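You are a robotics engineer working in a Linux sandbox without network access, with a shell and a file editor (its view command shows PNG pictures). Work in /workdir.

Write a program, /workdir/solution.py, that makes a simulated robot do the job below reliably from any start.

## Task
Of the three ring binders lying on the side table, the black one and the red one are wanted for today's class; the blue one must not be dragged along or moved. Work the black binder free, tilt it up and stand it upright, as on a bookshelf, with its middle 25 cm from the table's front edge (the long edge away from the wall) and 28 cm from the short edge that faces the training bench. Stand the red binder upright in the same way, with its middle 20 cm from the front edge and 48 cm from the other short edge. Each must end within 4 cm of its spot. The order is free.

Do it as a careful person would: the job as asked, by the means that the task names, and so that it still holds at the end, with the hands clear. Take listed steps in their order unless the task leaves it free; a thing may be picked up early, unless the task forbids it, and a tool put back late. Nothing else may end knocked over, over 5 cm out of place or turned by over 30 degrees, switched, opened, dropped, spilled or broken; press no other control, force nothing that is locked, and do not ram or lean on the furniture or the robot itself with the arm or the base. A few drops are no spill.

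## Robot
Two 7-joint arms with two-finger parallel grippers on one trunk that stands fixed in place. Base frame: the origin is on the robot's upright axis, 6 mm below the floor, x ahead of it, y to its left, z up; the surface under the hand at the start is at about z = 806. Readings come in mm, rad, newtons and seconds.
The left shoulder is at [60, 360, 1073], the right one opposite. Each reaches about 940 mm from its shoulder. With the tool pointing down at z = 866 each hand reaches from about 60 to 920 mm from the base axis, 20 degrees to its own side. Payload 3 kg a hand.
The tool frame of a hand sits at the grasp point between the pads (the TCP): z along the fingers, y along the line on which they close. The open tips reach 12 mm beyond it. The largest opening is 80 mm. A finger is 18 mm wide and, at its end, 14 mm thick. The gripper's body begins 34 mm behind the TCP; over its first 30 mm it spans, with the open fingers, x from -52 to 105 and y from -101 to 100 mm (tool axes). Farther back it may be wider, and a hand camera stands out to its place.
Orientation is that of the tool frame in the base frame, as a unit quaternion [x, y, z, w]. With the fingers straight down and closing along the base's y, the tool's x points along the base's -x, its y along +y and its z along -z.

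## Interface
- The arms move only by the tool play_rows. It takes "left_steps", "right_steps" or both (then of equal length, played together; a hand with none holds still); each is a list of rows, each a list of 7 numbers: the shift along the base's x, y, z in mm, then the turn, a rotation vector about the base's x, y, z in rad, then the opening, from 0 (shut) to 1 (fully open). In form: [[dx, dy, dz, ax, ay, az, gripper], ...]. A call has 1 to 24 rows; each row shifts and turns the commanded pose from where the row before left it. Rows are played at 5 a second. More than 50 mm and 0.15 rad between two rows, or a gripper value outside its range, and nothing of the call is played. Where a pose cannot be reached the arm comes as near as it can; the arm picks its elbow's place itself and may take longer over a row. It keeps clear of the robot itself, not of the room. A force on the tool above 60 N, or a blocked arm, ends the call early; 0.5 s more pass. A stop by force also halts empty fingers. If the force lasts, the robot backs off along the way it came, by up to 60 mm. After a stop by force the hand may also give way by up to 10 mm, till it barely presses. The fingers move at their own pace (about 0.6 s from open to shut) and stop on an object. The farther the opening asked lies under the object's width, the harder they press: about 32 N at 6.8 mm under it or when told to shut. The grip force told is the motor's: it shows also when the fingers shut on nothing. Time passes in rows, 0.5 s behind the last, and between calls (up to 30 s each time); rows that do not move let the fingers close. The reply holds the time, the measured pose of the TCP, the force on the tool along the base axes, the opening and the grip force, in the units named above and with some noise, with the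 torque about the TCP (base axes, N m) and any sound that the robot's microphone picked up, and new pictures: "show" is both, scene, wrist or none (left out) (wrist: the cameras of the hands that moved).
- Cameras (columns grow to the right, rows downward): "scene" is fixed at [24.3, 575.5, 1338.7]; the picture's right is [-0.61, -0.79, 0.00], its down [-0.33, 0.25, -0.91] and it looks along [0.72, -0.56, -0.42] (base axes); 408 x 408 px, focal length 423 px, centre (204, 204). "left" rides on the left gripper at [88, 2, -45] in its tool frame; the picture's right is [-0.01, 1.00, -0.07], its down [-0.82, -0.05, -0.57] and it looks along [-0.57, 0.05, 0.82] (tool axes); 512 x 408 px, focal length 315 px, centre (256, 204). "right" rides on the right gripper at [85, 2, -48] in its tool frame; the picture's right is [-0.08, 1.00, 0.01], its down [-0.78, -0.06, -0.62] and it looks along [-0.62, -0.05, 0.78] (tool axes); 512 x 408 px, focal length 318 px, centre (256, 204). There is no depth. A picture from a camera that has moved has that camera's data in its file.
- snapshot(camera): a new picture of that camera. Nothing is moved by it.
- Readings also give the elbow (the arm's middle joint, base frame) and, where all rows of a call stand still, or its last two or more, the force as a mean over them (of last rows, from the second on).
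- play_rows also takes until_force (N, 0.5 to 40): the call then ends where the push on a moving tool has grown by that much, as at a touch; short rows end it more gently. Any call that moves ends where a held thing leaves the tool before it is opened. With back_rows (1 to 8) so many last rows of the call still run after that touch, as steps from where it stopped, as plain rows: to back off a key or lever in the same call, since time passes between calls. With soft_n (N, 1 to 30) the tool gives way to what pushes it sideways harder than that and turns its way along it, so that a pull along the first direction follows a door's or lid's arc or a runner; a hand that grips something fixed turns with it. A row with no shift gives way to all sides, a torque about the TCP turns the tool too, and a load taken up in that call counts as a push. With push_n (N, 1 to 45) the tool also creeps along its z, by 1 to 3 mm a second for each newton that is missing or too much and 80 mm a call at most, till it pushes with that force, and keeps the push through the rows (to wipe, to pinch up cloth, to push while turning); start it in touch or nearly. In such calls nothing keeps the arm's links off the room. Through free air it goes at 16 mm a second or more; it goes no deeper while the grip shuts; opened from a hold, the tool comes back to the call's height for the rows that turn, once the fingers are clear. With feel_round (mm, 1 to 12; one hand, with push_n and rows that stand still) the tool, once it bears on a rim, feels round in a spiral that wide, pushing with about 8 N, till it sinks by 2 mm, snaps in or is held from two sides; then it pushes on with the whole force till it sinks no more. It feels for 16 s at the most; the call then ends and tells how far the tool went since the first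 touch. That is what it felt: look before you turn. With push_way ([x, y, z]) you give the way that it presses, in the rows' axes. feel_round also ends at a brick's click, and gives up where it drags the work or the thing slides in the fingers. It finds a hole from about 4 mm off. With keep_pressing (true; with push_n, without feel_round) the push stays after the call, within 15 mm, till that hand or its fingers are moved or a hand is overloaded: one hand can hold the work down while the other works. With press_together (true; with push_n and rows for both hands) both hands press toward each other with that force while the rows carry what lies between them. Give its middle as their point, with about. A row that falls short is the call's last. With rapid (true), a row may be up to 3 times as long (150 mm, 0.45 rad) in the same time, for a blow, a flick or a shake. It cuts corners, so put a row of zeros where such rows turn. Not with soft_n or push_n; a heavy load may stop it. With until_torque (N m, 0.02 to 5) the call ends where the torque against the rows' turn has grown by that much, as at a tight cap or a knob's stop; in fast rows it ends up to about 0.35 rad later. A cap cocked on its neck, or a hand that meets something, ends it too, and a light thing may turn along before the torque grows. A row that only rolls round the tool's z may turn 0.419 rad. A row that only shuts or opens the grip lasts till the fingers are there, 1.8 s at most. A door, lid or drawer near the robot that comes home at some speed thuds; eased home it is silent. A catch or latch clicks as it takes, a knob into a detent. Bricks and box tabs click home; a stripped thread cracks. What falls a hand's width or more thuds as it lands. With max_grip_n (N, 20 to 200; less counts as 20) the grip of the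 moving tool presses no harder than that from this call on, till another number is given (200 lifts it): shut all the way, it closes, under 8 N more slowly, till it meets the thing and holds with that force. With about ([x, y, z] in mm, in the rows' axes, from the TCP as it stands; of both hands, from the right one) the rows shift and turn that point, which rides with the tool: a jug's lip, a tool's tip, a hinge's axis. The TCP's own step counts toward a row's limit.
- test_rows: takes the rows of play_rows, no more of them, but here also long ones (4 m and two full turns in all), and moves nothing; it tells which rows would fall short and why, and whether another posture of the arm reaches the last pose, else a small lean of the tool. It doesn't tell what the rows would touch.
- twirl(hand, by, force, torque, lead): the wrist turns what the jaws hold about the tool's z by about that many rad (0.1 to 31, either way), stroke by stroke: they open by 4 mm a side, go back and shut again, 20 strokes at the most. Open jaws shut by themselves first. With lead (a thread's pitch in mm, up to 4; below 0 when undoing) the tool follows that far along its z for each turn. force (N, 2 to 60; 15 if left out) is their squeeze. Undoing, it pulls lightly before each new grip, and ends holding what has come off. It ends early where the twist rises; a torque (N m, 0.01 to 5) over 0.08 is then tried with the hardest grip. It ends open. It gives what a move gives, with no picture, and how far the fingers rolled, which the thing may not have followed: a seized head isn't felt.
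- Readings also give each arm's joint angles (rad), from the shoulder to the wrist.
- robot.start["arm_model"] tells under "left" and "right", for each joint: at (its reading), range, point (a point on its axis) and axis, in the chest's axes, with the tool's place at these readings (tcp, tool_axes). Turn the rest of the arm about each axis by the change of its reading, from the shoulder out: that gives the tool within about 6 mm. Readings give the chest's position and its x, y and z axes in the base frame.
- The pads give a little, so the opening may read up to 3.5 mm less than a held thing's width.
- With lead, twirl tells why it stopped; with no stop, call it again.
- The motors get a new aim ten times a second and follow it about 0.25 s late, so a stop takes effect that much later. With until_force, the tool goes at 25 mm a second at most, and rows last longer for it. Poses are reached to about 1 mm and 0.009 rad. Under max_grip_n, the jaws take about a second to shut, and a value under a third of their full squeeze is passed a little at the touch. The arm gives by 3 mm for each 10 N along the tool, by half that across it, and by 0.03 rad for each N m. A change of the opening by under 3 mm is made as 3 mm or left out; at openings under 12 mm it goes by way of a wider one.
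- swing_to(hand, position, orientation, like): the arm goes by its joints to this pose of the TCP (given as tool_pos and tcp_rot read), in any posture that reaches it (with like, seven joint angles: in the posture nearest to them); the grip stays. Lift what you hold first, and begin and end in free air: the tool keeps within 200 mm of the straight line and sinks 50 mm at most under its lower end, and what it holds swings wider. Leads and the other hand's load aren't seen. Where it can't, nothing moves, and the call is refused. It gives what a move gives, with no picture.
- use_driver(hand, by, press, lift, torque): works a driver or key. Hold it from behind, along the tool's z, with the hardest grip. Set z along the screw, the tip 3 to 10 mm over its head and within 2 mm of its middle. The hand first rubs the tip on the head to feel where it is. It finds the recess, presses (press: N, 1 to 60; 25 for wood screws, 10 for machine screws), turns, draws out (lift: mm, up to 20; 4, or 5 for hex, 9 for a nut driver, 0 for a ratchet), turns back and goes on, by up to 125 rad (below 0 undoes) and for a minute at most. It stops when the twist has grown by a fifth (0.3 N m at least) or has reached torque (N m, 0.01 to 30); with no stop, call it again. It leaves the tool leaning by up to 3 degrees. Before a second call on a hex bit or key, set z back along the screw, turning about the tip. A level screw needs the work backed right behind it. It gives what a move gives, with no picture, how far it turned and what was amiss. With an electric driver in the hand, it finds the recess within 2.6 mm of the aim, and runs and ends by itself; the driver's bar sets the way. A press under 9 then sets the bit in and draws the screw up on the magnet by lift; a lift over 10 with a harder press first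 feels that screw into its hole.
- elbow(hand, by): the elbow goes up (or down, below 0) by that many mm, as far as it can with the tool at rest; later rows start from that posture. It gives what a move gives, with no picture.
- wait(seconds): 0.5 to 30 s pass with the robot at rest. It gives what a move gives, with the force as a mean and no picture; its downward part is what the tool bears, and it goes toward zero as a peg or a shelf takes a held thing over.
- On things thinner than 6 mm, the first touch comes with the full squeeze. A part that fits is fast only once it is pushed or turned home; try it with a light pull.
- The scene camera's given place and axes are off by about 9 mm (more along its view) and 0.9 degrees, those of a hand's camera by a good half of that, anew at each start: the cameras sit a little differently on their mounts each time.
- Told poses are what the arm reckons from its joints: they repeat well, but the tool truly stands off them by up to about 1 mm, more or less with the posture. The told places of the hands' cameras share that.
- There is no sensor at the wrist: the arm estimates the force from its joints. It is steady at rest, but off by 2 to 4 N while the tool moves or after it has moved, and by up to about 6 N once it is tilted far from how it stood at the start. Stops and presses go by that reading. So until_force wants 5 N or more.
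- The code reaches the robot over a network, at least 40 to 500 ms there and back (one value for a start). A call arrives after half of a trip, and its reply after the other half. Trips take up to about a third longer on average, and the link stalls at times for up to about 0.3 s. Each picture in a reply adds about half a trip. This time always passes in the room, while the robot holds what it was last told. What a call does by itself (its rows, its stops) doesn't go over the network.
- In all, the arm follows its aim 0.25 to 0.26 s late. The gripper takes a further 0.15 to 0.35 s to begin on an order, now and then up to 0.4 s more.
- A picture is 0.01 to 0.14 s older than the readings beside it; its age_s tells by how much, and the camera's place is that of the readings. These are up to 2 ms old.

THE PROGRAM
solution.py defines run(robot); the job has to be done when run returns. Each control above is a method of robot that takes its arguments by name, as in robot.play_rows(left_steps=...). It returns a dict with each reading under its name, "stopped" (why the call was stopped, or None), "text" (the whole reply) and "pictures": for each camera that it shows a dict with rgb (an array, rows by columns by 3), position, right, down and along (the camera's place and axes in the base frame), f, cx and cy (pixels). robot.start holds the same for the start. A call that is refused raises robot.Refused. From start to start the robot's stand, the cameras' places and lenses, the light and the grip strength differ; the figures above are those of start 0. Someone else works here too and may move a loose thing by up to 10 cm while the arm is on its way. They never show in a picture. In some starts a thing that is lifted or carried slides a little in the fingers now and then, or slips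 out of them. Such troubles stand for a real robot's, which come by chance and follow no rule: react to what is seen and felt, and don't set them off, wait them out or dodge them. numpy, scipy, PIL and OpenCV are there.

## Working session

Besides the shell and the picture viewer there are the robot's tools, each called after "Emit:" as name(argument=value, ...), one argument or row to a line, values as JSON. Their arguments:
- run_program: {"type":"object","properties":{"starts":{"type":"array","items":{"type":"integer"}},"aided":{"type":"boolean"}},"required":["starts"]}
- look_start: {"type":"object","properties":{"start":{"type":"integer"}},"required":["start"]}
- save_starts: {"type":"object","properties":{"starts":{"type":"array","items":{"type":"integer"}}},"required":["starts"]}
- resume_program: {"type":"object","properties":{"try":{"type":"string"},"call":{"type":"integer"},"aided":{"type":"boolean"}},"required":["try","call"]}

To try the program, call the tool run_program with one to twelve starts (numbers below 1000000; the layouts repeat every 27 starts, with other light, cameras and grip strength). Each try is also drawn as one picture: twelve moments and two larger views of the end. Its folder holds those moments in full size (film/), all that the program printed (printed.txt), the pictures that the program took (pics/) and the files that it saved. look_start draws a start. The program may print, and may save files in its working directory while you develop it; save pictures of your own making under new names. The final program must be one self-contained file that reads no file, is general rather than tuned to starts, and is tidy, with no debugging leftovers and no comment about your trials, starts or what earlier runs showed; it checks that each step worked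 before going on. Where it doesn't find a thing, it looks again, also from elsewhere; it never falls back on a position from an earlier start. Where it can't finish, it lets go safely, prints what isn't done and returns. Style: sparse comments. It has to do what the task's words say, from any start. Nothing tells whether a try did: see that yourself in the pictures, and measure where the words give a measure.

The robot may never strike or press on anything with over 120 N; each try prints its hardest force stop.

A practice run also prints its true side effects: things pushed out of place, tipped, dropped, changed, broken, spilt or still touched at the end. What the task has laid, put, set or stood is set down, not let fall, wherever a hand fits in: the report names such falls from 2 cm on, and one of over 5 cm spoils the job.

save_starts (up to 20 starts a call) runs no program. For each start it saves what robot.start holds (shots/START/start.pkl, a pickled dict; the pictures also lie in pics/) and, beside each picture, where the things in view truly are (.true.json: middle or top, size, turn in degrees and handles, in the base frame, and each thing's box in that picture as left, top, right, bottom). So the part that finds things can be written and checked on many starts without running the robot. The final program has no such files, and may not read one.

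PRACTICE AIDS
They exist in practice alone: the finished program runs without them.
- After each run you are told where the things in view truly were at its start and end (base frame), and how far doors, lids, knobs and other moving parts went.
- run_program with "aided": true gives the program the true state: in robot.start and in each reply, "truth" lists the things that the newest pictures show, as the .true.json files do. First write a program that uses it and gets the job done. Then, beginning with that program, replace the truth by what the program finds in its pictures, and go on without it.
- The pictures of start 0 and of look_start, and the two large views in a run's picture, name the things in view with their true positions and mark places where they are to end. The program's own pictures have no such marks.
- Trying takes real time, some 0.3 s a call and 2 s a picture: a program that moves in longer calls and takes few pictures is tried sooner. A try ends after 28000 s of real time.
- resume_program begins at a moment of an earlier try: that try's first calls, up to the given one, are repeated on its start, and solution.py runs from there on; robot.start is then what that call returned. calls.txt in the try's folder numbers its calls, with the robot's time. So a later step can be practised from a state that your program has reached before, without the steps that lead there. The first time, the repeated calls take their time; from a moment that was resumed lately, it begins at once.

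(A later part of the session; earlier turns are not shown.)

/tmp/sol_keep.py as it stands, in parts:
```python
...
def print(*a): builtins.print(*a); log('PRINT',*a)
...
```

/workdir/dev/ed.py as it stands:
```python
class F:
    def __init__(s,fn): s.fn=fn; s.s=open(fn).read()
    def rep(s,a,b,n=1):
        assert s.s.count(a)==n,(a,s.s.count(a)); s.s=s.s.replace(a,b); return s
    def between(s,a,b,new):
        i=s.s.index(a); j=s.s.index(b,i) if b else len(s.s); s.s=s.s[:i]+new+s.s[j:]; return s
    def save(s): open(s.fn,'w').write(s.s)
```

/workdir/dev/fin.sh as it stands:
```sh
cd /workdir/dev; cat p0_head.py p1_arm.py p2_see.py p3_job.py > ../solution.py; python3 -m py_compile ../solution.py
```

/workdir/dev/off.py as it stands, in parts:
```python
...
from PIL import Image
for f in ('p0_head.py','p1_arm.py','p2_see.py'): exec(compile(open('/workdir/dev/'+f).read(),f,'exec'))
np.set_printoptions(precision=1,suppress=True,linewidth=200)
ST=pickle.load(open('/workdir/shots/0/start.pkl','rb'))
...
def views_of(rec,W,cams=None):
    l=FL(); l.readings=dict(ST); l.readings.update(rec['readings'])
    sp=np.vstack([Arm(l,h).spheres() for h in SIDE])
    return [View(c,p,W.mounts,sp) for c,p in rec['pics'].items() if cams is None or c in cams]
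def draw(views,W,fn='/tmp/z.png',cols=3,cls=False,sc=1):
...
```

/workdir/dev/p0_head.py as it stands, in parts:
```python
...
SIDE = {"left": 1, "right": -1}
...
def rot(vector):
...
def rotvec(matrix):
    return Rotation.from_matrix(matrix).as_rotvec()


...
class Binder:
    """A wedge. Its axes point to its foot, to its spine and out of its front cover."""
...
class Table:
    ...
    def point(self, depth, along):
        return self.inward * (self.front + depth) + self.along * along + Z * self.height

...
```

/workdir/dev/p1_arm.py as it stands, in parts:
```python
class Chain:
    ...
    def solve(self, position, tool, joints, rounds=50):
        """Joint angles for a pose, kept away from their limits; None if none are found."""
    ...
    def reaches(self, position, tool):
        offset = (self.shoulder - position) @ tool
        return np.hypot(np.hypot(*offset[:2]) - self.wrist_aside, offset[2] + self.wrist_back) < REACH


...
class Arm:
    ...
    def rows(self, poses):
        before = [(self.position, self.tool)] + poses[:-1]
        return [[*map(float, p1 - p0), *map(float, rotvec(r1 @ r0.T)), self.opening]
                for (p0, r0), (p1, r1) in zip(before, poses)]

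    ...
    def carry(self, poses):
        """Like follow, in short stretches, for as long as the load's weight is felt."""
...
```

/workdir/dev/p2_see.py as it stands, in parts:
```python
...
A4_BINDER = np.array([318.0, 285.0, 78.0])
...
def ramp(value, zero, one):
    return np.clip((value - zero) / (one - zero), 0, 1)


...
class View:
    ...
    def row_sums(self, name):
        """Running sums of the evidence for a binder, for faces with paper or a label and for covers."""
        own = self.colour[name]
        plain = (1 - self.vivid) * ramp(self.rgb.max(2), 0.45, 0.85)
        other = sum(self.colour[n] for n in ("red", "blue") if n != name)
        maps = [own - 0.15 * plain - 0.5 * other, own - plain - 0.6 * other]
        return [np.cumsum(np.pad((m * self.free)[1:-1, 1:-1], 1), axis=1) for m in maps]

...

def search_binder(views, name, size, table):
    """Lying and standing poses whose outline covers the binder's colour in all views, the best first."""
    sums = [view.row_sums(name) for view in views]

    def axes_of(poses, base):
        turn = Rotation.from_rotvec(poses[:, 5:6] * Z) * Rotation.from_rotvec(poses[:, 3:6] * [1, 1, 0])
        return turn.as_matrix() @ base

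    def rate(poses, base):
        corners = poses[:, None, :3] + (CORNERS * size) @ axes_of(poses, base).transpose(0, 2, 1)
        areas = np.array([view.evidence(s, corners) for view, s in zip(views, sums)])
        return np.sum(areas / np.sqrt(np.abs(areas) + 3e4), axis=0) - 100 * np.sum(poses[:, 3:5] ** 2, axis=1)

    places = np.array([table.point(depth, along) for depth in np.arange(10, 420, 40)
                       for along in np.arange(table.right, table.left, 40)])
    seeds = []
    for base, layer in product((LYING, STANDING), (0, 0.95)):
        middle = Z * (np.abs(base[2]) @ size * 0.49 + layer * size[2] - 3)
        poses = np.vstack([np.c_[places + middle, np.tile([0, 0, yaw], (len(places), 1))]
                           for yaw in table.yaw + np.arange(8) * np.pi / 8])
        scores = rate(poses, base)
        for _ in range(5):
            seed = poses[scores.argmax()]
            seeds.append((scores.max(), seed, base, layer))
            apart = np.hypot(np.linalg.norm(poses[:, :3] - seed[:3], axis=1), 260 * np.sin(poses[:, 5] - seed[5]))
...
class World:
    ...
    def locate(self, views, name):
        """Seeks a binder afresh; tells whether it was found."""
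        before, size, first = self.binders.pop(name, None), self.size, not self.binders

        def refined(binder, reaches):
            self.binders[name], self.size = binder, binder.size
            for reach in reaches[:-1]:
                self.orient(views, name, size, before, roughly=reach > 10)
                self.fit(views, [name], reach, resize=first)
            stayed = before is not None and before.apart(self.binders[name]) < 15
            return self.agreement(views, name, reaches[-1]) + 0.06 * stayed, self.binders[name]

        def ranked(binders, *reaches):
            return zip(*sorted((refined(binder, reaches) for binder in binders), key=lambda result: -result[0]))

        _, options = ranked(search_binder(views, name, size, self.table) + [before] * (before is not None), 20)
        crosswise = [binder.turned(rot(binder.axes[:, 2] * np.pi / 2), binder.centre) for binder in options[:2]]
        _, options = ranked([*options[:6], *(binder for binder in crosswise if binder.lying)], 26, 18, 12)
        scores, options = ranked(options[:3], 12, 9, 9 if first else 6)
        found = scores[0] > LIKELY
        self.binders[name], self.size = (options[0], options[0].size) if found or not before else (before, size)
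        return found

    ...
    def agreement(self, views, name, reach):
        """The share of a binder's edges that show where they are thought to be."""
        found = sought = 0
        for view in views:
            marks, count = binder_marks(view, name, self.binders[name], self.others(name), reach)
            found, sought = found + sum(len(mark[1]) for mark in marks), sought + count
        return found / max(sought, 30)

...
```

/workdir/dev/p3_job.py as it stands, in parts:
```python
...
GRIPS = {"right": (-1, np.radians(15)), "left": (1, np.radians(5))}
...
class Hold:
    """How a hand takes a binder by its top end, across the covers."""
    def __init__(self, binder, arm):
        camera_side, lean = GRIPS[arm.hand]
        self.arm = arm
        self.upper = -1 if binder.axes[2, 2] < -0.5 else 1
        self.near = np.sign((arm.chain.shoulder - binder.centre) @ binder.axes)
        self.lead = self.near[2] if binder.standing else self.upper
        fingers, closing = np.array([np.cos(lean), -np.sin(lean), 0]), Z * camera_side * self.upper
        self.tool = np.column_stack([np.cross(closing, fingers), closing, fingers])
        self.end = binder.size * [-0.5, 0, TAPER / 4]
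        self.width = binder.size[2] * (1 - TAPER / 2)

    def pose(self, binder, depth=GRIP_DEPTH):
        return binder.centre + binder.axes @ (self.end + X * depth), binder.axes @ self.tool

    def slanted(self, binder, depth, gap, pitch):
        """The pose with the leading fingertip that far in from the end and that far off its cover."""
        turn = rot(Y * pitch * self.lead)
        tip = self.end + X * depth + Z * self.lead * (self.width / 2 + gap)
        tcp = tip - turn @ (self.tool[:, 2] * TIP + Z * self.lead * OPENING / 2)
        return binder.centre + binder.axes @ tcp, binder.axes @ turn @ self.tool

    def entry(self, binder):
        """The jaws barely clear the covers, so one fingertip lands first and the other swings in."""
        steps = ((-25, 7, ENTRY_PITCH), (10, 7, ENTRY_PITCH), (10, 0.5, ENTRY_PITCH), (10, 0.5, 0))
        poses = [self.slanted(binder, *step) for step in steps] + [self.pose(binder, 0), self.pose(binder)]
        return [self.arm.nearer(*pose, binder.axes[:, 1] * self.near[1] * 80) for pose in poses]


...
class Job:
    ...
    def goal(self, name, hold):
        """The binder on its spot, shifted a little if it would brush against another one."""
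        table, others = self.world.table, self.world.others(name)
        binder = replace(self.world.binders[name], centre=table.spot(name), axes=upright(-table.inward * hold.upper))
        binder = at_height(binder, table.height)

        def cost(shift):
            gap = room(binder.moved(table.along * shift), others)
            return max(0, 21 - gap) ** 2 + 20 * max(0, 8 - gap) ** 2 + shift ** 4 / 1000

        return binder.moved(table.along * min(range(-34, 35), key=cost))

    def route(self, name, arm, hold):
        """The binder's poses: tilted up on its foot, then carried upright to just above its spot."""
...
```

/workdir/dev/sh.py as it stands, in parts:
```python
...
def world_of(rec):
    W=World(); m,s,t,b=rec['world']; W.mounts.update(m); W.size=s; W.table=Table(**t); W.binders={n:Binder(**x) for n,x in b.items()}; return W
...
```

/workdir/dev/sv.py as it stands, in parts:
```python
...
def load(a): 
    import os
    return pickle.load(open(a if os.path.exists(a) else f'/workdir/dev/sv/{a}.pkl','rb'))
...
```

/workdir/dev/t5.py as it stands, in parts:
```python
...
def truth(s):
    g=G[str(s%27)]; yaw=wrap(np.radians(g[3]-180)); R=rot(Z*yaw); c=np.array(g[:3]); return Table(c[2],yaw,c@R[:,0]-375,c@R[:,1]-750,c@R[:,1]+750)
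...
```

View /workdir/runs/040_start118752/film.png

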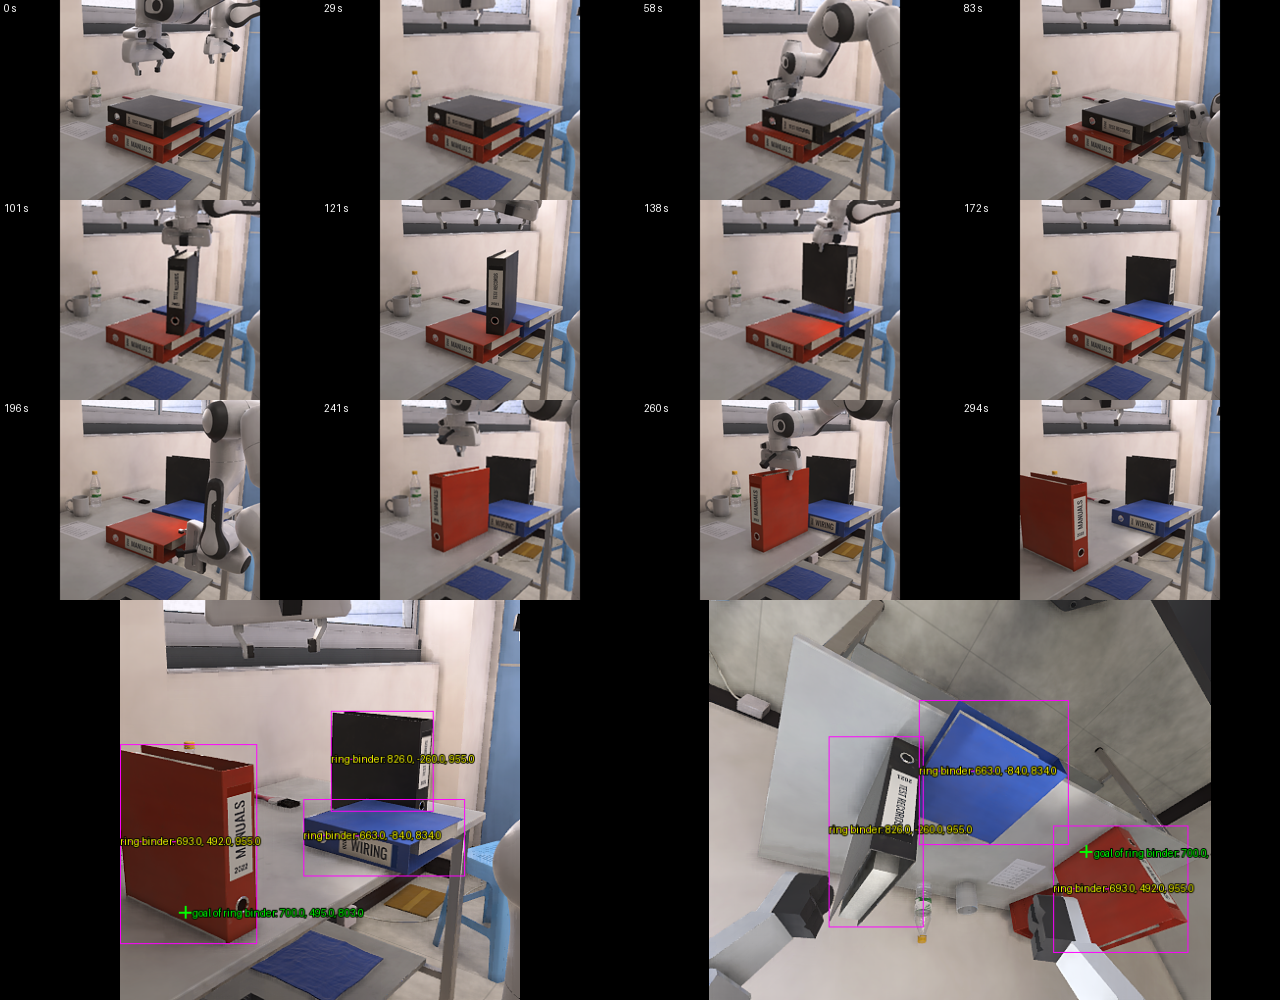

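View /workdir/runs/041_start463304/film.png

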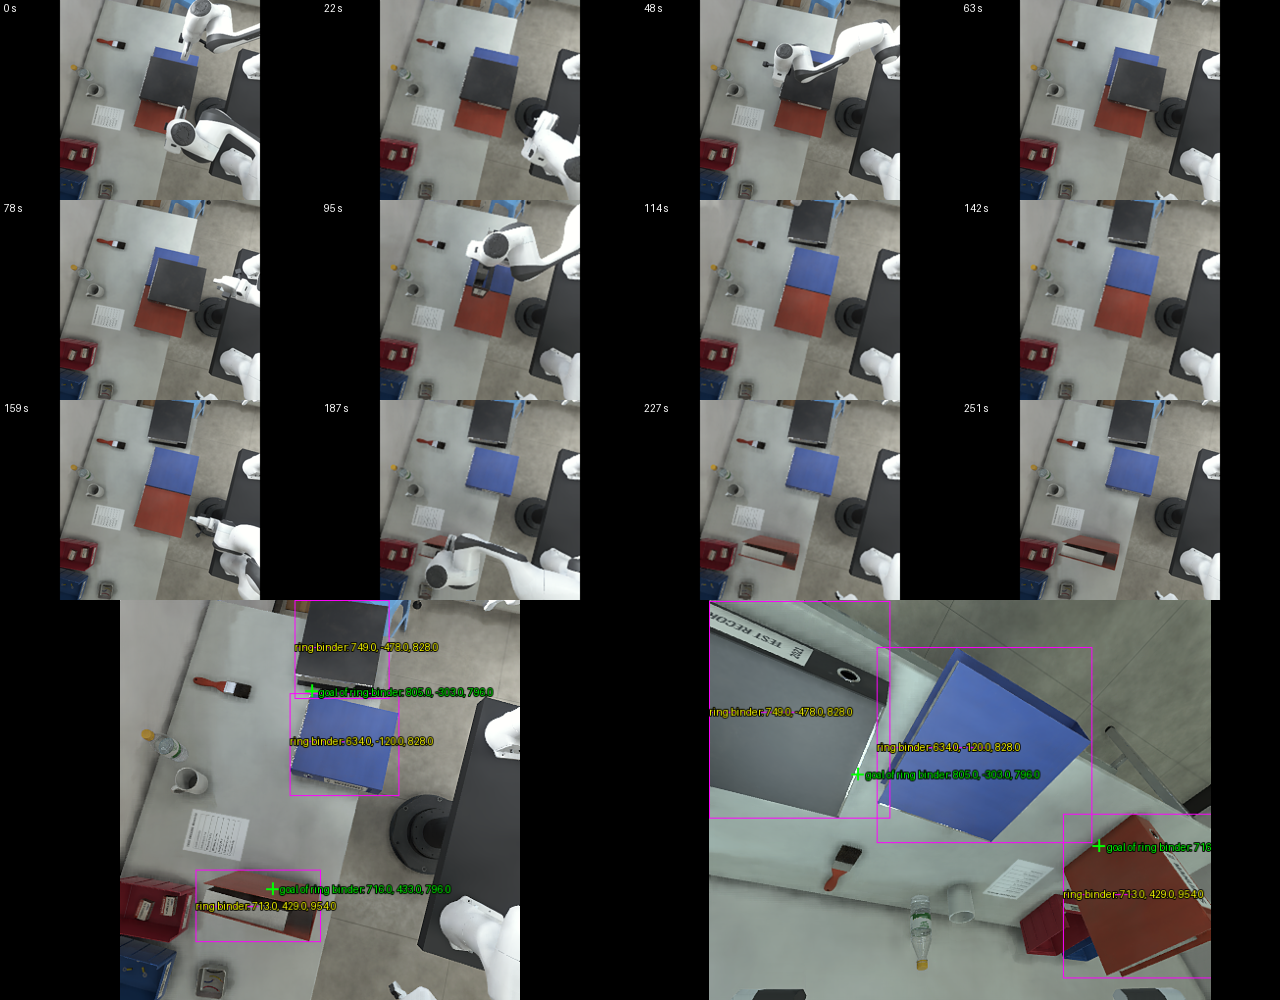

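```bash
cd /workdir/dev && sh fin.sh; grep -n "r stand\|^SEE.*black\|PRINT\| ! " ../runs/041_start463304/log.txt | sed 's/ q \[[^]]*\]//' | cut -c1-200 | tail -42; echo; grep -n "r stand/[tcfr]\|r stand \|r release\|^SEE [tl].*black\|PRINT" ../runs/041_start296/log.txt | sed 's/ q \[[^]]*\]//' | cut -c1-160 | sed -n 6,36p
```

```text
17:SEE locate black True 0.00 -> 0.83 [626.2 -17.  911.2] [ 5.8 -0.3  3. ] []
23:SEE has_moved black False 0.87 -> 0.87 [629.2 -16.4 907. ] [ 4.6 -0.1  2.8] []
31:SEE track black False 0.35 -> 0.35 [629.2 -16.4 907. ] [ 4.6 -0.1  2.8] []
32:SEE locate black True 0.35 -> 0.90 [574.6 -20.6 908.2] [ 4.1 -1.2  2.7] []
35:   68.8 r stand/touch/touch [582.6, -21.7, 981.5] f [-0.3, 0.2, 0.1] w 0.0 49.6 
38:   75.5 r stand/approach [493.2, -22.8, 1176.9] f [1.0, -0.1, -1.8] w 79.9 0.1 
39:   78.0 r stand/approach/swing [376.2, -39.7, 1082.5] f [-1.3, -1.8, -3.6] w 79.9 0.0 
41:SEE has_moved black False 0.89 -> 0.89 [574.6 -20.5 907.1] [ 4.1 -1.2  2.7] []
42:   80.8 r stand/approach [370.0, -27.0, 910.8] f [-1.1, -0.9, -2.3] w 79.9 0.1 
44:SEE has_moved black False 0.87 -> 0.87 [574.6 -20.5 907.1] [ 4.1 -1.2  2.7] []
45:   86.5 r stand/take [438.0, -27.9, 906.8] f [-1.7, -0.2, -3.2] w 79.9 0.1 
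46:   88.4 r stand/take/grip [437.8, -27.9, 907.6] f [-2.0, -3.0, 4.3] w 72.4 68.1 
48:SEE has_moved black False 0.80 -> 0.80 [574.6 -20.5 907.1] [ 4.1 -1.2  2.7] []
49:   94.7 r stand [657.4, -54.8, 1195.3] f [1.3, -0.3, -9.7] w 72.1 66.4 
50:   95.6 r stand [676.9, -53.7, 1195.3] f [-0.6, 0.2, -6.7] w 72.1 66.5 
51:   97.3 r stand/carry [707.0, -106.5, 1190.4] f [0.1, 0.3, -10.8] w 72.1 66.1 
52:   99.0 r stand/carry [730.3, -160.5, 1194.0] f [0.7, 0.6, -8.8] w 72.1 66.7 
53:   100.7 r stand/carry [754.1, -214.0, 1192.9] f [0.3, 0.2, -9.8] w 72.1 67.1 
54:   102.3 r stand/carry [780.7, -267.6, 1193.2] f [1.1, 0.4, -8.5] w 72.1 66.6 
55:   104.3 r stand/carry [801.4, -310.9, 1178.4] f [0.9, -0.1, -0.4] w 0.0 27.1 stopped in row 5 (right hand): the held thing left the tool; the commanded pose is now the measured one
56:      ! heard: thud
57:   105.3 r stand/grip [801.3, -310.9, 1178.4] f [0.9, 0.0, -0.7] w 0.0 50.1 
58:   107.2 r stand/release/grip [801.3, -310.9, 1178.3] f [0.8, 0.1, -0.7] w 79.9 0.1 
59:   109.3 r stand/release [782.8, -311.0, 1245.9] f [0.0, -0.2, -1.0] w 79.9 0.0 
60:   111.0 r stand/release/grip [782.9, -311.8, 1246.5] f [0.8, -0.6, -1.0] w 0.0 52.2 
61:   112.7 r stand/release/grip [782.9, -311.8, 1246.5] f [0.7, -0.7, -1.1] w 79.9 0.1 
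62:PRINT Looking again: the black binder slipped out.
67:SEE track black False 0.07 -> 0.07 [ 801.5 -313.7 1040.8] [-71.4  67.9  71.4] []
68:SEE locate black False 0.07 -> 0.07 [ 801.5 -313.7 1040.8] [-71.4  67.9  71.4] []
74:SEE track black False 0.05 -> 0.05 [ 801.5 -313.7 1040.8] [-71.4  67.9  71.4] []
75:SEE locate black False 0.05 -> 0.05 [ 801.5 -313.7 1040.8] [-71.4  67.9  71.4] []
79:SEE track black False 0.06 -> 0.06 [ 801.5 -313.7 1040.8] [-71.4  67.9  71.4] []
80:SEE locate black False 0.06 -> 0.06 [ 801.5 -313.7 1040.8] [-71.4  67.9  71.4] []
116:SEE track black False 0.08 -> 0.08 [ 801.5 -313.7 1040.8] [-71.4  67.9  71.4] []
117:SEE locate black False 0.08 -> 0.08 [ 801.5 -313.7 1040.8] [-71.4  67.9  71.4] []
124:SEE track black False 0.06 -> 0.06 [ 801.5 -313.7 1040.8] [-71.4  67.9  71.4] []
125:SEE locate black False 0.06 -> 0.06 [ 801.5 -313.7 1040.8] [-71.4  67.9  71.4] []
129:SEE track black False 0.07 -> 0.07 [ 801.5 -313.7 1040.8] [-71.4  67.9  71.4] []
130:SEE locate black False 0.07 -> 0.07 [ 801.5 -313.7 1040.8] [-71.4  67.9  71.4] []
141:SEE locate black False 0.07 -> 0.07 [ 801.5 -313.7 1040.8] [-71.4  67.9  71.4] []
147:PRINT Not done: the black binder is not seen standing on its spot.
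148:PRINT The red binder stands on its spot.

46:   94.2 r stand/take/grip [467.5, -52.6, 905.5] f [-0.1, 0.9, -1.5] w 72.2 28.3 
49:   100.8 r stand [701.4, -113.2, 1191.6] f [1.5, -0.3, -18.7] w 73.0 27.9 
50:   102.5 r stand/carry [719.0, -166.4, 1189.1] f [-0.1, 0.4, -19.9] w 73.0 27.6 
51:   104.4 r stand/carry [737.3, -221.8, 1190.8] f [-0.7, 0.7, -17.2] w 73.0 28.0 
52:   106.4 r stand/carry [755.1, -278.3, 1190.9] f [1.1, 1.3, -15.5] w 73.0 28.2 
53:   108.9 r stand/carry [773.9, -334.0, 1190.3] f [0.1, 2.4, -16.9] w 73.0 28.4 
54:   110.8 r stand/carry [789.3, -378.1, 1175.9] f [2.3, 2.1, -16.9] w 73.0 28.0 
55:   112.7 r stand/carry [788.2, -378.5, 1111.9] f [-0.1, -0.6, -16.5] w 73.0 28.0 
56:   115.8 r stand/feel [787.7, -378.5, 1093.1] f [-1.8, -0.1, -14.7] w 73.0 28.2 stopped in row 12 (right hand): the force on the tool changed by as much as w
57:   116.8 r stand/release/settle [787.9, -378.5, 1093.1] f [-1.2, -0.2, -12.4] w 73.0 28.0 
58:   117.7 r stand/release/settle [787.9, -378.5, 1093.1] f [0.1, -0.8, -6.8] w 73.0 27.9 
59:   118.7 r stand/release/settle [787.9, -378.6, 1093.1] f [0.7, -1.2, -2.5] w 73.0 28.5 
60:   119.7 r stand/release/settle [787.8, -378.7, 1093.1] f [0.8, -1.3, 0.5] w 73.0 28.2 
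61:   120.7 r stand/release/settle [787.8, -378.9, 1093.1] f [0.6, -1.5, 3.3] w 73.0 28.3 
62:   121.6 r stand/release/settle [787.8, -378.9, 1093.1] f [0.5, -1.5, 3.4] w 73.0 28.1 
63:   124.3 r stand/release/grip [788.0, -379.5, 1096.5] f [0.1, -2.5, 3.1] w 80.0 0.1 
64:   126.5 r stand/release [769.8, -376.7, 1151.6] f [1.3, 0.4, 2.0] w 80.0 0.1 
65:   129.2 r stand/release/grip [770.6, -377.5, 1150.7] f [-0.1, 1.3, 2.6] w 0.0 21.8 
66:   130.9 r stand/release/grip [770.5, -377.4, 1150.8] f [-0.1, 1.1, 2.4] w 80.0 0.1 
71:SEE track black False 0.33 -> 0.33 [ 788.  -381.3  953.6] [-66.   71.3  66. ] []
72:SEE locate black True 0.33 -> 0.76 [ 784.8 -394.2  954.6] [-65.4  71.   66.1] []
80:SEE locate black True 0.76 -> 0.76 [ 785.4 -394.7  954.4] [-65.6  71.   66.2] []
82:   153.1 r stand/take [785.7, -393.3, 1091.5] f [-0.2, 0.8, 1.6] w 80.0 0.0 
83:   154.7 r stand/take/grip [785.8, -391.9, 1092.1] f [-0.3, 2.6, 2.3] w 72.2 28.6 
85:SEE locate black True 0.70 -> 0.71 [ 784.8 -393.6  954.6] [-65.9  71.3  66. ] []
87:   157.8 r stand [784.5, -395.3, 1111.2] f [-0.4, -2.4, -14.4] w 72.2 28.5 
88:   160.3 r stand/carry [787.2, -385.4, 1114.9] f [0.9, 1.4, -17.7] w 72.2 28.6 
89:   162.1 r stand/carry [788.0, -379.7, 1113.3] f [2.1, -0.4, -17.3] w 72.2 28.1 
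90:   163.7 r stand/carry [789.1, -378.9, 1113.0] f [-0.6, 0.0, -16.9] w 72.2 28.1 
91:   166.6 r stand/feel [788.7, -378.5, 1092.5] f [-0.3, 0.4, -16.5] w 72.2 28.2 stopped in row 11 (right hand): the force on the tool changed by as much as wa
92:   167.6 r stand/release/settle [789.1, -379.0, 1092.2] f [-0.2, 1.1, -13.1] w 72.2 27.8 
```

```bash
cd /workdir/dev && export OMP_NUM_THREADS=1 OPENBLAS_NUM_THREADS=1 && cat sh.py; grep -n "^LOOK" ../runs/041_start463304/log.txt | cut -c1-80 | sed -n 10,18p; sed -n 52,66p ../runs/041_start463304/calls.txt; cat > t8.py <<'E'
from sh import *
L=pickle.load(open('/workdir/runs/041_start463304/looks.pkl','rb'))
i=[k for k,r in enumerate(L) if r['tag']=='look_over'][1]
W=world_of(L[i]); V=sum([views_of(r,W) for r in L[i:i+4]],[])
W.binders['black']=Binder(np.array([749,-478,829.]),rot(Z*np.radians(96))@rot(X*0.037),W.size)
print([round(W.agreement([v],'black',7),2) for v in V],W.agreement(V,'black',7))
S=[V[k] for k in (0,2,4,6)]
draw(S,W,'/tmp/a.png',cols=4,sc=.75); draw(S,W,'/tmp/b.png',cols=4,cls=True,sc=.75)
Image.fromarray(np.vstack([np.array(Image.open(f'/tmp/{k}.png')) for k in 'ab'])).save('/tmp/z.png')
for b in search_binder(V,'black',W.size,W.table): print(b.centre.round(),np.degrees(rotvec(b.axes)).round())
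E
python3 t8.py
```

```text
from off import *
def world_of(rec):
    W=World(); m,s,t,b=rec['world']; W.mounts.update(m); W.size=s; W.table=Table(**t); W.binders={n:Binder(**x) for n,x in b.items()}; return W
# sh.py run:looks:worldlook ...
if __name__=='__main__':
    ims=[]
    for a in sys.argv[1:]:
        r,ls,w=a.split(':'); L=pickle.load(open(f'/workdir/runs/{r}/looks.pkl','rb')); W=world_of(L[int(w)])
        draw(sum([views_of(L[int(i)],W) for i in ls.split(',')],[]),W,cols=3); ims.append(np.array(Image.open('/tmp/z.png')))
    Image.fromarray(np.vstack(ims)).save('/tmp/z.png')
43:LOOK 9 stand/approach/confirm ('scene', 'left') 80.8 []
47:LOOK 10 stand/take/confirm ('scene', 'left') 88.4 []
65:LOOK 11 look_over ('scene',) 117.8 []
66:LOOK 12 look_over/look_from ('left', 'right') 117.8 []
73:LOOK 13 look_over/look_from ('left', 'right') 125.4 []
78:LOOK 14 look_over/look_from ('left', 'right') 132.5 []
88:LOOK 15 stand/approach/confirm ('scene', 'right') 156.2 []
91:LOOK 16 stand/approach/confirm ('scene', 'right') 159.0 []
95:LOOK 17 stand/take/confirm ('scene', 'right') 167.4 []
52 105.3 s play_rows
53 107.2 s play_rows
54 109.3 s play_rows
55 111.0 s play_rows
56 112.7 s play_rows
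57 113.6 s play_rows
58 117.8 s swing_to
59 118.1 s snapshot
60 118.4 s snapshot
61 118.6 s snapshot
62 122.8 s play_rows
63 125.4 s play_rows
64 125.6 s snapshot
65 125.9 s snapshot
66 130.2 s play_rows
[0.84, 0.66, 0.82, 0.0, 0.6, 0.67, 0.77] 0.720108695652174
[ 495.  872. 1023.] [-86.  56.  86.]
[ 792.  890. 1025.] [ 2. 89. -2.]
[892. 881. 952.] [-110.   30.  109.]
[516. 881. 953.] [-80.  62.  79.]
[ 544.  856. 1028.] [-26.  88.  25.]
[ 789.  880. 1026.] [-88.  56.  91.]
[530. 907. 953.] [-39.  84.  38.]
[494. 906. 902.] [ 1.  0. 72.]
[657. 924. 905.] [-1. -1.  2.]
[482. 861. 907.] [ -2.   0. 133.]
[520. 918. 832.] [-0.  0. 21.]
[474. 810. 949.] [-4. 90.  4.]
[862. 954. 903.] [-2.  1. 27.]
[693. 912. 950.] [-118.   18.  118.]
```

View /tmp/z.png

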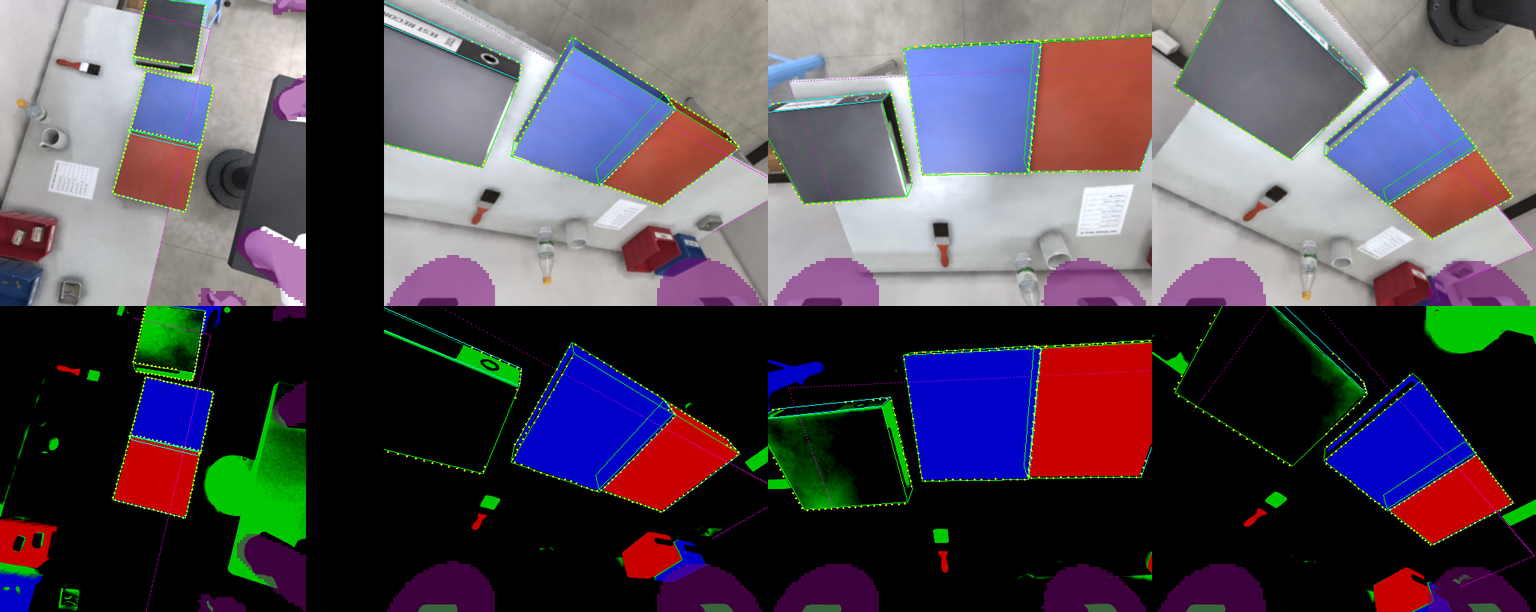

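```bash
cd /workdir/dev && python3 - <<'E'
import pickle,glob,numpy as np,json
from PIL import Image
F=sorted(glob.glob('sv/035*.pkl'))[:8:2]; rows=[]
for c in ('right','left'):
    rows.append(np.hstack([pickle.load(open(f,'rb'))[5]['pics'][c]['rgb'] for f in F]))
im=Image.fromarray(np.vstack(rows)); im.resize((1536,612)).save('/tmp/z.png')
names={}
for f in glob.glob('/workdir/shots/*/pics/*.true.json'):
    d=json.load(open(f)); s=f.split('/')[3]
    for x in (d if isinstance(d,list) else d.get('things',[])): names.setdefault(x['name'],(s,x.get('centre') or x.get('top'),x.get('size')))
for k,v in names.items(): print(k,v)
E
```

```text
ring binder ('3', [628.0, 112.0, 900.0], [75.0, 272.0, 330.0])
side table top ('3', [905.0, 231.0, 794.0], [720.0, 1440.0])
```

View /tmp/z.png

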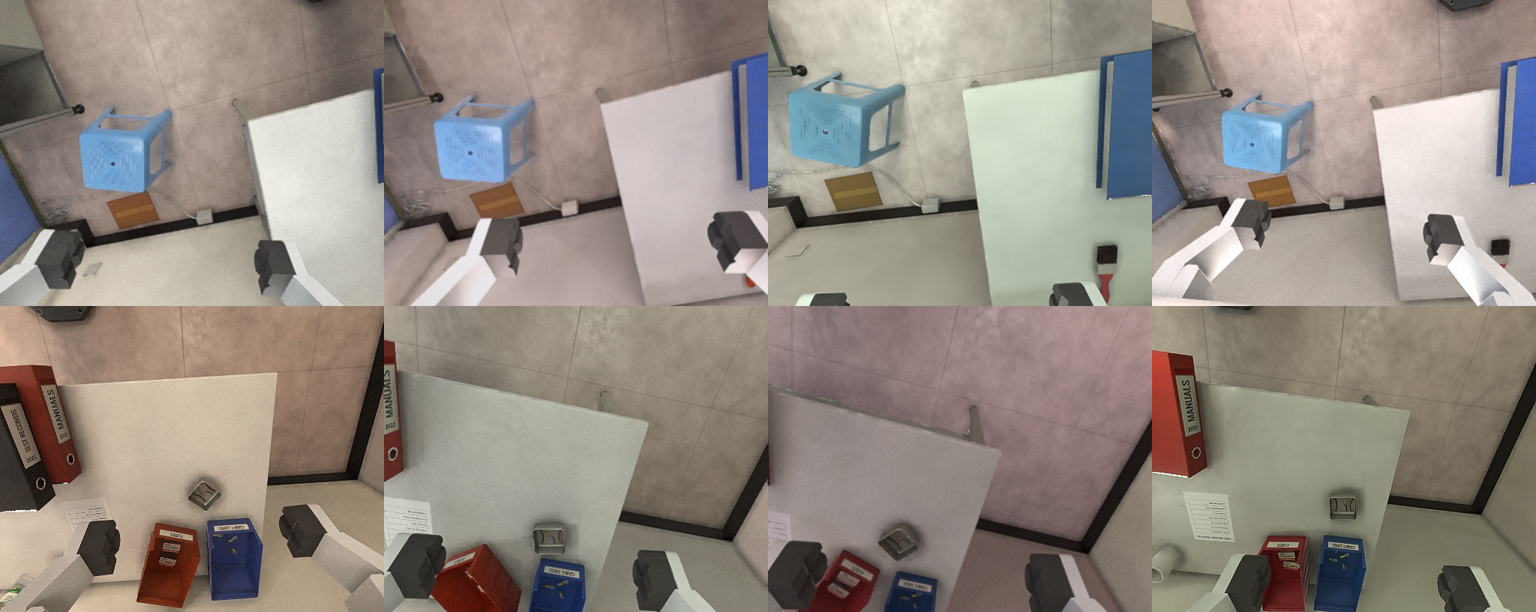

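```bash
cd /workdir/dev && export OMP_NUM_THREADS=1 OPENBLAS_NUM_THREADS=1 && cp p3_job.py bak/p3_v34.py && python3 - <<'E'
from ed import F
F('p3_job.py').rep('''        self.upper = -1 if binder.axes[2, 2] < -0.5 else 1
''','''        # The wrist cannot bring a spine to the front that points right or back; such a binder stands reversed.
        self.sense = -1 if binder.lying and binder.axes[:, 1] @ (Y - X) < 0 else 1
''').rep('''if binder.standing else self.upper
''','''if binder.standing else np.sign(binder.axes[2, 2])
''').rep('camera_side * self.upper','camera_side * self.sense').rep('hold.upper','hold.sense').save()
E
cat > t9.py <<'E'
from t5 import *
exec(compile(open('p3_job.py').read(),'p3','exec'))
np.set_printoptions(precision=2)
class R: start=ST
for name,hand in (('black','right'),('red','left')):
  for s in (0,3,5,6,10,18,21):
    for skew in (-.25,0,.25):
        J=Job(R); T=truth(s); W=J.world; W.table=T; arm=J.arms[hand]; sd=SIDE[hand]
        foot=-sd*T.along; sp=-T.inward; ax=rot(Z*skew)@np.column_stack([foot,sp,np.cross(foot,sp)])
        b=Binder(T.point(85,getattr(T,hand)-sd*85)+Z*35,ax,A4_BINDER)
        W.binders={name:b,'blue':Binder(T.point(100,T.right+465)+Z*35,rot(Z*T.yaw),A4_BINDER)}
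        h=Hold(b,arm); tilt,carry=J.route(name,arm,h)
        P=[h.slanted(b,-5,170,np.radians(32)),h.slanted(b,-30,60,np.radians(22))]+h.entry(b)+[h.pose(p) for p in tilt+carry]
        if sys.argv[1]=='back':
            q=np.array({'right':[.1,.6,0,1.1,0,1.2,-2.6],'left':[.2,.37,-.4,1.5,.16,1.2,-.16]}[hand]); order=P[::-1]
            if hand=='right' and len(sys.argv)>2: q[6]=2.6
        else: q=np.array(eval(sys.argv[1])[hand]); order=P
        Q=[]
        for p in order:
            n=arm.chain.solve(*p,q); Q.append(n); q=q if n is None else n
        if sys.argv[1]=='back': Q=Q[::-1]
        G_=[x for x in Q if x is not None]
        print(hand[0],s,skew,''.join('.' if arm.chain.reaches(*p) and x is not None else 'r' if x is not None else 'X' for p,x in zip(P,Q)),'%.2f'%np.abs(np.diff(G_,axis=0)).max(),*([Q[0],Q[7]] if skew==0 else []))
E
grep "r stand/feel" ../runs/036_start26*/log.txt | sed 's/.* q /q /' | cut -c1-50 | head -3; python3 -c "
import pickle;print(pickle.load(open('/workdir/shots/0/start.pkl','rb'))['arm_model']['right']['range'])"; python3 t9.py LEVEL_POSTURE
```

```text
q [-0.55  0.45  0.55  1.54 -0.3   0.97 -2.96] stop
q [-0.15  0.45  0.27  1.44 -0.15  1.01 -3.04] stop
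q [-0.52  0.57  0.76  1.42 -0.47  1.05 -2.86] stop
[[-2.86234, 2.86234], [-1.72788, 1.72788], [-2.86234, 2.86234], [0.10472, 3.03687], [-2.86234, 2.86234], [-0.57596, 3.12414], [-3.64774, 2.07694]]Traceback (most recent call last):
  File "/workdir/dev/t9.py", line 23, in <module>
    print(hand[0],s,skew,''.join('.' if arm.chain.reaches(*p) and x is not None else 'r' if x is not None else 'X' for p,x in zip(P,Q)),'%.2f'%np.abs(np.diff(G_,axis=0)).max(),*([Q[0],Q[7]] if skew==0 else []))
                                                                                                                                               ~~~~~~~~~~~~~~~~~~~~~~~~~~~~~~^^
    return umr_maximum(a, axis, None, out, keepdims, initial, where)
ValueError: zero-size array to reduction operation maximum which has no identity
```

```bash
cd /workdir/dev && export OMP_NUM_THREADS=1 OPENBLAS_NUM_THREADS=1 && python3 t9.py back
```

```text
r 0 -0.25 .....XXXX............................. 0.27
r 0 0 XXXXXrrXXXr........................... 0.25 None None
r 0 0.25 XXXXXXXXXXXXXXr....................... 0.24
r 3 -0.25 .....XXXX............................. 0.88
r 3 0 ..XXXXXXX............................. 0.79 [-1.45  1.33  1.41  1.32 -0.26  1.46 -3.35] None
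r 3 0.25 XXXrrXXrXXr........................... 0.63
r 5 -0.25 .....XXXX............................. 0.30
r 5 0 rXXXXXXXXr............................ 0.57 [-1.26  1.35  1.23  0.75 -0.16  1.73 -3.46] None
r 5 0.25 XXXXXXXXXXXXXr........................ 0.27
r 6 -0.25 .....XXXX............................. 0.58
r 6 0 ..XXXXXXX............................. 0.36 [-1.33  1.34  1.4   1.16 -0.25  1.53 -3.35] None
r 6 0.25 XXXXXXXXXXXr.......................... 0.67
r 10 -0.25 .....XXXX............................. 0.76
r 10 0 .rXXXXXXX............................. 0.44 [-1.56  1.37  1.41  1.14 -0.29  1.59 -3.38] None
r 10 0.25 XXXXXXXXXXXr.......................... 0.60
r 18 -0.25 .....XXXX.....XXX..................... 1.25
r 18 0 .rXXXXXXXX............................ 0.48 [-1.62  1.37  1.41  1.14 -0.29  1.62 -3.4 ] None
r 18 0.25 XXXXXXXXXXXr.......................... 0.57
r 21 -0.25 ...................................... 0.54
r 21 0 ...................................... 0.36 [ 1.38 -1.39 -1.65  1.27 -0.34  1.63 -3.36] [ 1.53 -1.59 -2.05  1.15  0.14  1.69 -3.58]
r 21 0.25 XXXXXXXXXXr........................... 0.40
l 0 -0.25 XXXXXXXXXXXXXXXX...................... 0.30
l 0 0 XXXXXXXXXXXXXXXX...................... 0.26 None None
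l 0 0.25 XXXXXXXXXXXXXr........................ 0.23
l 3 -0.25 XXXXXXXXXXXXXXXXXXr................... 0.38
l 3 0 XXXXXXXXXXXXXXXXXr.................... 0.28 None None
l 3 0.25 XXXXXXXXXXXXXXXXr..................... 0.21
l 5 -0.25 XXXXXXXXXXXXXXXXXXX................... 0.31
l 5 0 XXXXXXXXXXXXXXXXXX.................... 0.22 None None
l 5 0.25 XXXXXXXXXXXXXXXXr..................... 0.18
l 6 -0.25 XXXXXXXXXXXXXXXXXX.................... 0.31
l 6 0 XXXXXXXXXXXXXXXXX..................... 0.26 None None
l 6 0.25 XXXXXXXXXXXXXXXX...................... 0.19
l 10 -0.25 XXXXXXXXXXXXXXXXXXX................... 0.28
l 10 0 XXXXXXXXXXXXXXXXXXr................... 0.35 None None
l 10 0.25 XXXXXXXXXXXXXXXXXr.................... 0.23
l 18 -0.25 XXXXXXXXXXXXXXXXXXX................... 0.32
l 18 0 XXXXXXXXXXXXXXXXXXr................... 0.23 None None
l 18 0.25 XXXXXXXXXXXXXXXXr..................... 0.30
l 21 -0.25 XXXXXXXXXXXXXXXXXX.................... 0.33
l 21 0 XXXXXXXXXXXXXXXXX..................... 0.22 None None
l 21 0.25 XXXXXXXXXXXXXXXX...................... 0.14
```

```bash
cd /workdir/dev && export OMP_NUM_THREADS=1 OPENBLAS_NUM_THREADS=1 && cat > t9.py <<'E'
from t5 import *
exec(compile(open('p3_job.py').read(),'p3','exec'))
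np.set_printoptions(precision=2)
class R: start=ST
name,hand='black','right'
for grip,depth,end in eval(sys.argv[1]):
  GRIPS['right']=(grip[0],np.radians(grip[1])); print(grip,depth,end)
  for s in (0,3,5,10,18,21):
    o=[]
    for skew in (-.25,0,.15):
        J=Job(R); T=truth(s); W=J.world; W.table=T; arm=J.arms[hand]; sd=SIDE[hand]
        foot=-sd*T.along; sp=-T.inward; ax=rot(Z*skew)@np.column_stack([foot,sp,np.cross(foot,sp)])
        b=Binder(T.point(depth,getattr(T,hand)-sd*end)+Z*35,ax,A4_BINDER)
        W.binders={name:b,'blue':Binder(T.point(100,T.right+465)+Z*35,rot(Z*T.yaw),A4_BINDER)}
        h=Hold(b,arm); tilt,carry=J.route(name,arm,h)
        P=[h.slanted(b,-5,170,np.radians(32)),h.slanted(b,-30,60,np.radians(22))]+h.entry(b)+[h.pose(p) for p in tilt+carry[::2]]
        q=np.array([.1,.6,0,1.1,0,1.2,-2.6 if grip[0]<0 else 0]); Q=[]
        for p in P[::-1]:
            n=arm.chain.solve(*p,q); Q.append(n); q=q if n is None else n
        Q=Q[::-1]
        o+=[''.join('.' if arm.chain.reaches(*p) and x is not None else 'r' if x is not None else 'X' if not arm.chain.reaches(*p) else 'j' for p,x in zip(P,Q))]
        if skew==0: QQ=Q
    print('%2d'%s,*o,QQ[7])
E
python3 t9.py "[((1,5),70,95),((1,5),0,95),((-1,15),0,95)]"
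```

```text
(1, 5) 70 95
 0 ............................... XXXrrXXrXXXr................... XXXXXXXXXXXXXr................. [-0.98  1.52  0.34  0.59  0.76  2.21 -0.64]
 3 ............................... ............................... rXX..rr.XX..................... [-0.77  1.35  0.19  0.9   0.97  2.01 -0.75]
 5 ............................... XXX..rr.XXr.................... XXXXXXXXXXXXr.................. [-1.    1.4   0.22  0.8   0.87  2.12 -0.74]
10 ............................... .X......r...................... XXXrrXXrXXX.................... [-1.01  1.41  0.22  0.8   0.89  2.09 -0.72]
18 ............................... .X......r...................... XXXrrXXrXXX.................... [-1.08  1.4   0.23  0.81  0.85  2.11 -0.74]
21 ............................... .r............................. rXX..rr.Xr..................... [-1.09  1.32  0.19  0.92  0.86  2.12 -0.79]
(1, 5) 0 95
 0 ............................... rXr.....X...................... XXXXXXXXXXX.................... [-0.99  1.38  0.21  0.81  0.81  2.19 -0.76]
 3 ............................... ............................... ............................... [-0.86  1.14  0.17  1.28  0.87  1.96 -0.92]
 5 ............................... .r......r...................... XXXrrXXrXXr.................... [-0.99  1.4   0.19  0.8   0.89  2.12 -0.75]
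10 ............................... ............................... .Xr.....r...................... [-1.06  1.23  0.17  1.11  0.85  2.05 -0.88]
18 ............................... ............................... .Xr.....r...................... [-1.11  1.24  0.16  1.09  0.82  2.08 -0.89]
21 ............................... ............................... .r............................. [-1.17  1.13  0.15  1.25  0.77  2.08 -0.96]
(-1, 15) 0 95
 0 ............................... ..jjjjjjj...................... rXX.jXX.Xr..................... None
 3 ............................... ............................... ............................... [ 1.58 -1.5  -2.08  1.55  0.16  1.44 -3.65]
 5 ............................... ............................... .XX.....X...................... [ 1.61 -1.6  -2.05  1.19  0.13  1.64 -3.6 ]
10 ............................... ............................... ............................... [ 1.44 -1.51 -2.09  1.41  0.16  1.57 -3.65]
18 ............................... ............................... ..j............................ [ 1.39 -1.53 -2.09  1.39  0.13  1.61 -3.64]
21 ............................... ............................... ...jj.......................... [ 1.27 -1.47 -2.09  1.51  0.12  1.62 -3.65]
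```

```bash
cd /workdir/dev && export OMP_NUM_THREADS=1 OPENBLAS_NUM_THREADS=1 && cat > t8.py <<'E'
from sh import *
L=pickle.load(open('/workdir/runs/041_start463304/looks.pkl','rb'))
for i in [k for k,r in enumerate(L) if r['tag']=='look_over'][1:3]:
  for n in (2,3,4):
    W=world_of(L[i]); V=sum([views_of(r,W) for r in L[i:i+n]],[])
    S=search_binder(V,'black',W.size,W.table)
    ok=W.locate(V,'black'); b=W.binders['black']
    print(i,n,[k for k,s in enumerate(S) if np.linalg.norm(s.centre-[749,-478,828])<90],ok,'%.2f'%W.agreement(V,'black',6),b.centre.round(),np.degrees(rotvec(b.axes)).round())
E
python3 - <<'E'
from ed import F
F('p2_see.py').rep('''        own = self.colour[name]
        plain = (1 - self.vivid) * ramp(self.rgb.max(2), 0.45, 0.85)
''','''        own, grey = self.colour[name], (0.7, 0.95) if name == "black" else (0.45, 0.85)
        plain = (1 - self.vivid) * ramp(self.rgb.max(2), *grey)
''').save()
E
python3 t8.py
```

```text
11 2 [] True 0.60 [699. 844. 995.] [-91.  70.  85.]
11 3 [] False 0.05 [ 802. -314. 1041.] [-71.  68.  71.]
11 4 [4] True 0.79 [ 749. -480.  833.] [ 2.  2. 96.]
18 2 [] False 0.08 [ 802. -314. 1041.] [-71.  68.  71.]
18 3 [] False 0.06 [ 802. -314. 1041.] [-71.  68.  71.]
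18 4 [3, 12] True 0.77 [ 749. -480.  833.] [ 2.  2. 96.]
```

```bash
cd /workdir/dev && export OMP_NUM_THREADS=1 OPENBLAS_NUM_THREADS=1 && python3 - <<'E'
from ed import F
F('p2_see.py').rep('''def search_binder(views, name, size, table):''','''def search_binder(views, name, size, table, before):''').rep('''    seeds = []
    for base, layer''','''    if before is not None:
        places = places[np.argsort(np.linalg.norm(places - before.centre, axis=1))[:len(places) // 2]]
    seeds = []
    for base, layer''').rep('''        _, options = ranked(search_binder(views, name, size, self.table) + [before] * (before is not None), 20)''','''        _, options = ranked(search_binder(views, name, size, self.table, before) + [before] * (before is not None), 20)''').save()
E
sed -i "s/W.size,W.table)/W.size,W.table,W.binders['black'])/" t8.py; python3 t8.py; cp p2_see.py /tmp/p2_grey.py;  python3 - <<'E'
from ed import F
F('p2_see.py').rep('''        own, grey = self.colour[name], (0.7, 0.95) if name == "black" else (0.45, 0.85)
        plain = (1 - self.vivid) * ramp(self.rgb.max(2), *grey)
''','''        own = self.colour[name]
        plain = (1 - self.vivid) * ramp(self.rgb.max(2), 0.45, 0.85)
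''').save()
E
python3 t8.py
```

```text
11 2 [7] True 0.78 [ 751. -485.  838.] [-134.  120.   -0.]
11 3 [2] True 0.71 [ 750. -485.  837.] [ 134. -120.   -0.]
11 4 [0, 5] True 0.79 [ 749. -480.  833.] [ 2.  2. 96.]
18 2 [11] True 0.79 [ 749. -481.  833.] [ 2.  2. 96.]
18 3 [2] True 0.52 [ 754. -513.  831.] [-134.  120.    0.]
18 4 [0, 6] True 0.77 [ 749. -480.  833.] [ 2.  2. 96.]
11 2 [] False 0.07 [ 802. -314. 1041.] [-71.  68.  71.]
11 3 [] False 0.05 [ 802. -314. 1041.] [-71.  68.  71.]
11 4 [] False 0.05 [ 802. -314. 1041.] [-71.  68.  71.]
18 2 [] False 0.08 [ 802. -314. 1041.] [-71.  68.  71.]
18 3 [] False 0.06 [ 802. -314. 1041.] [-71.  68.  71.]
18 4 [] False 0.06 [ 802. -314. 1041.] [-71.  68.  71.]
```

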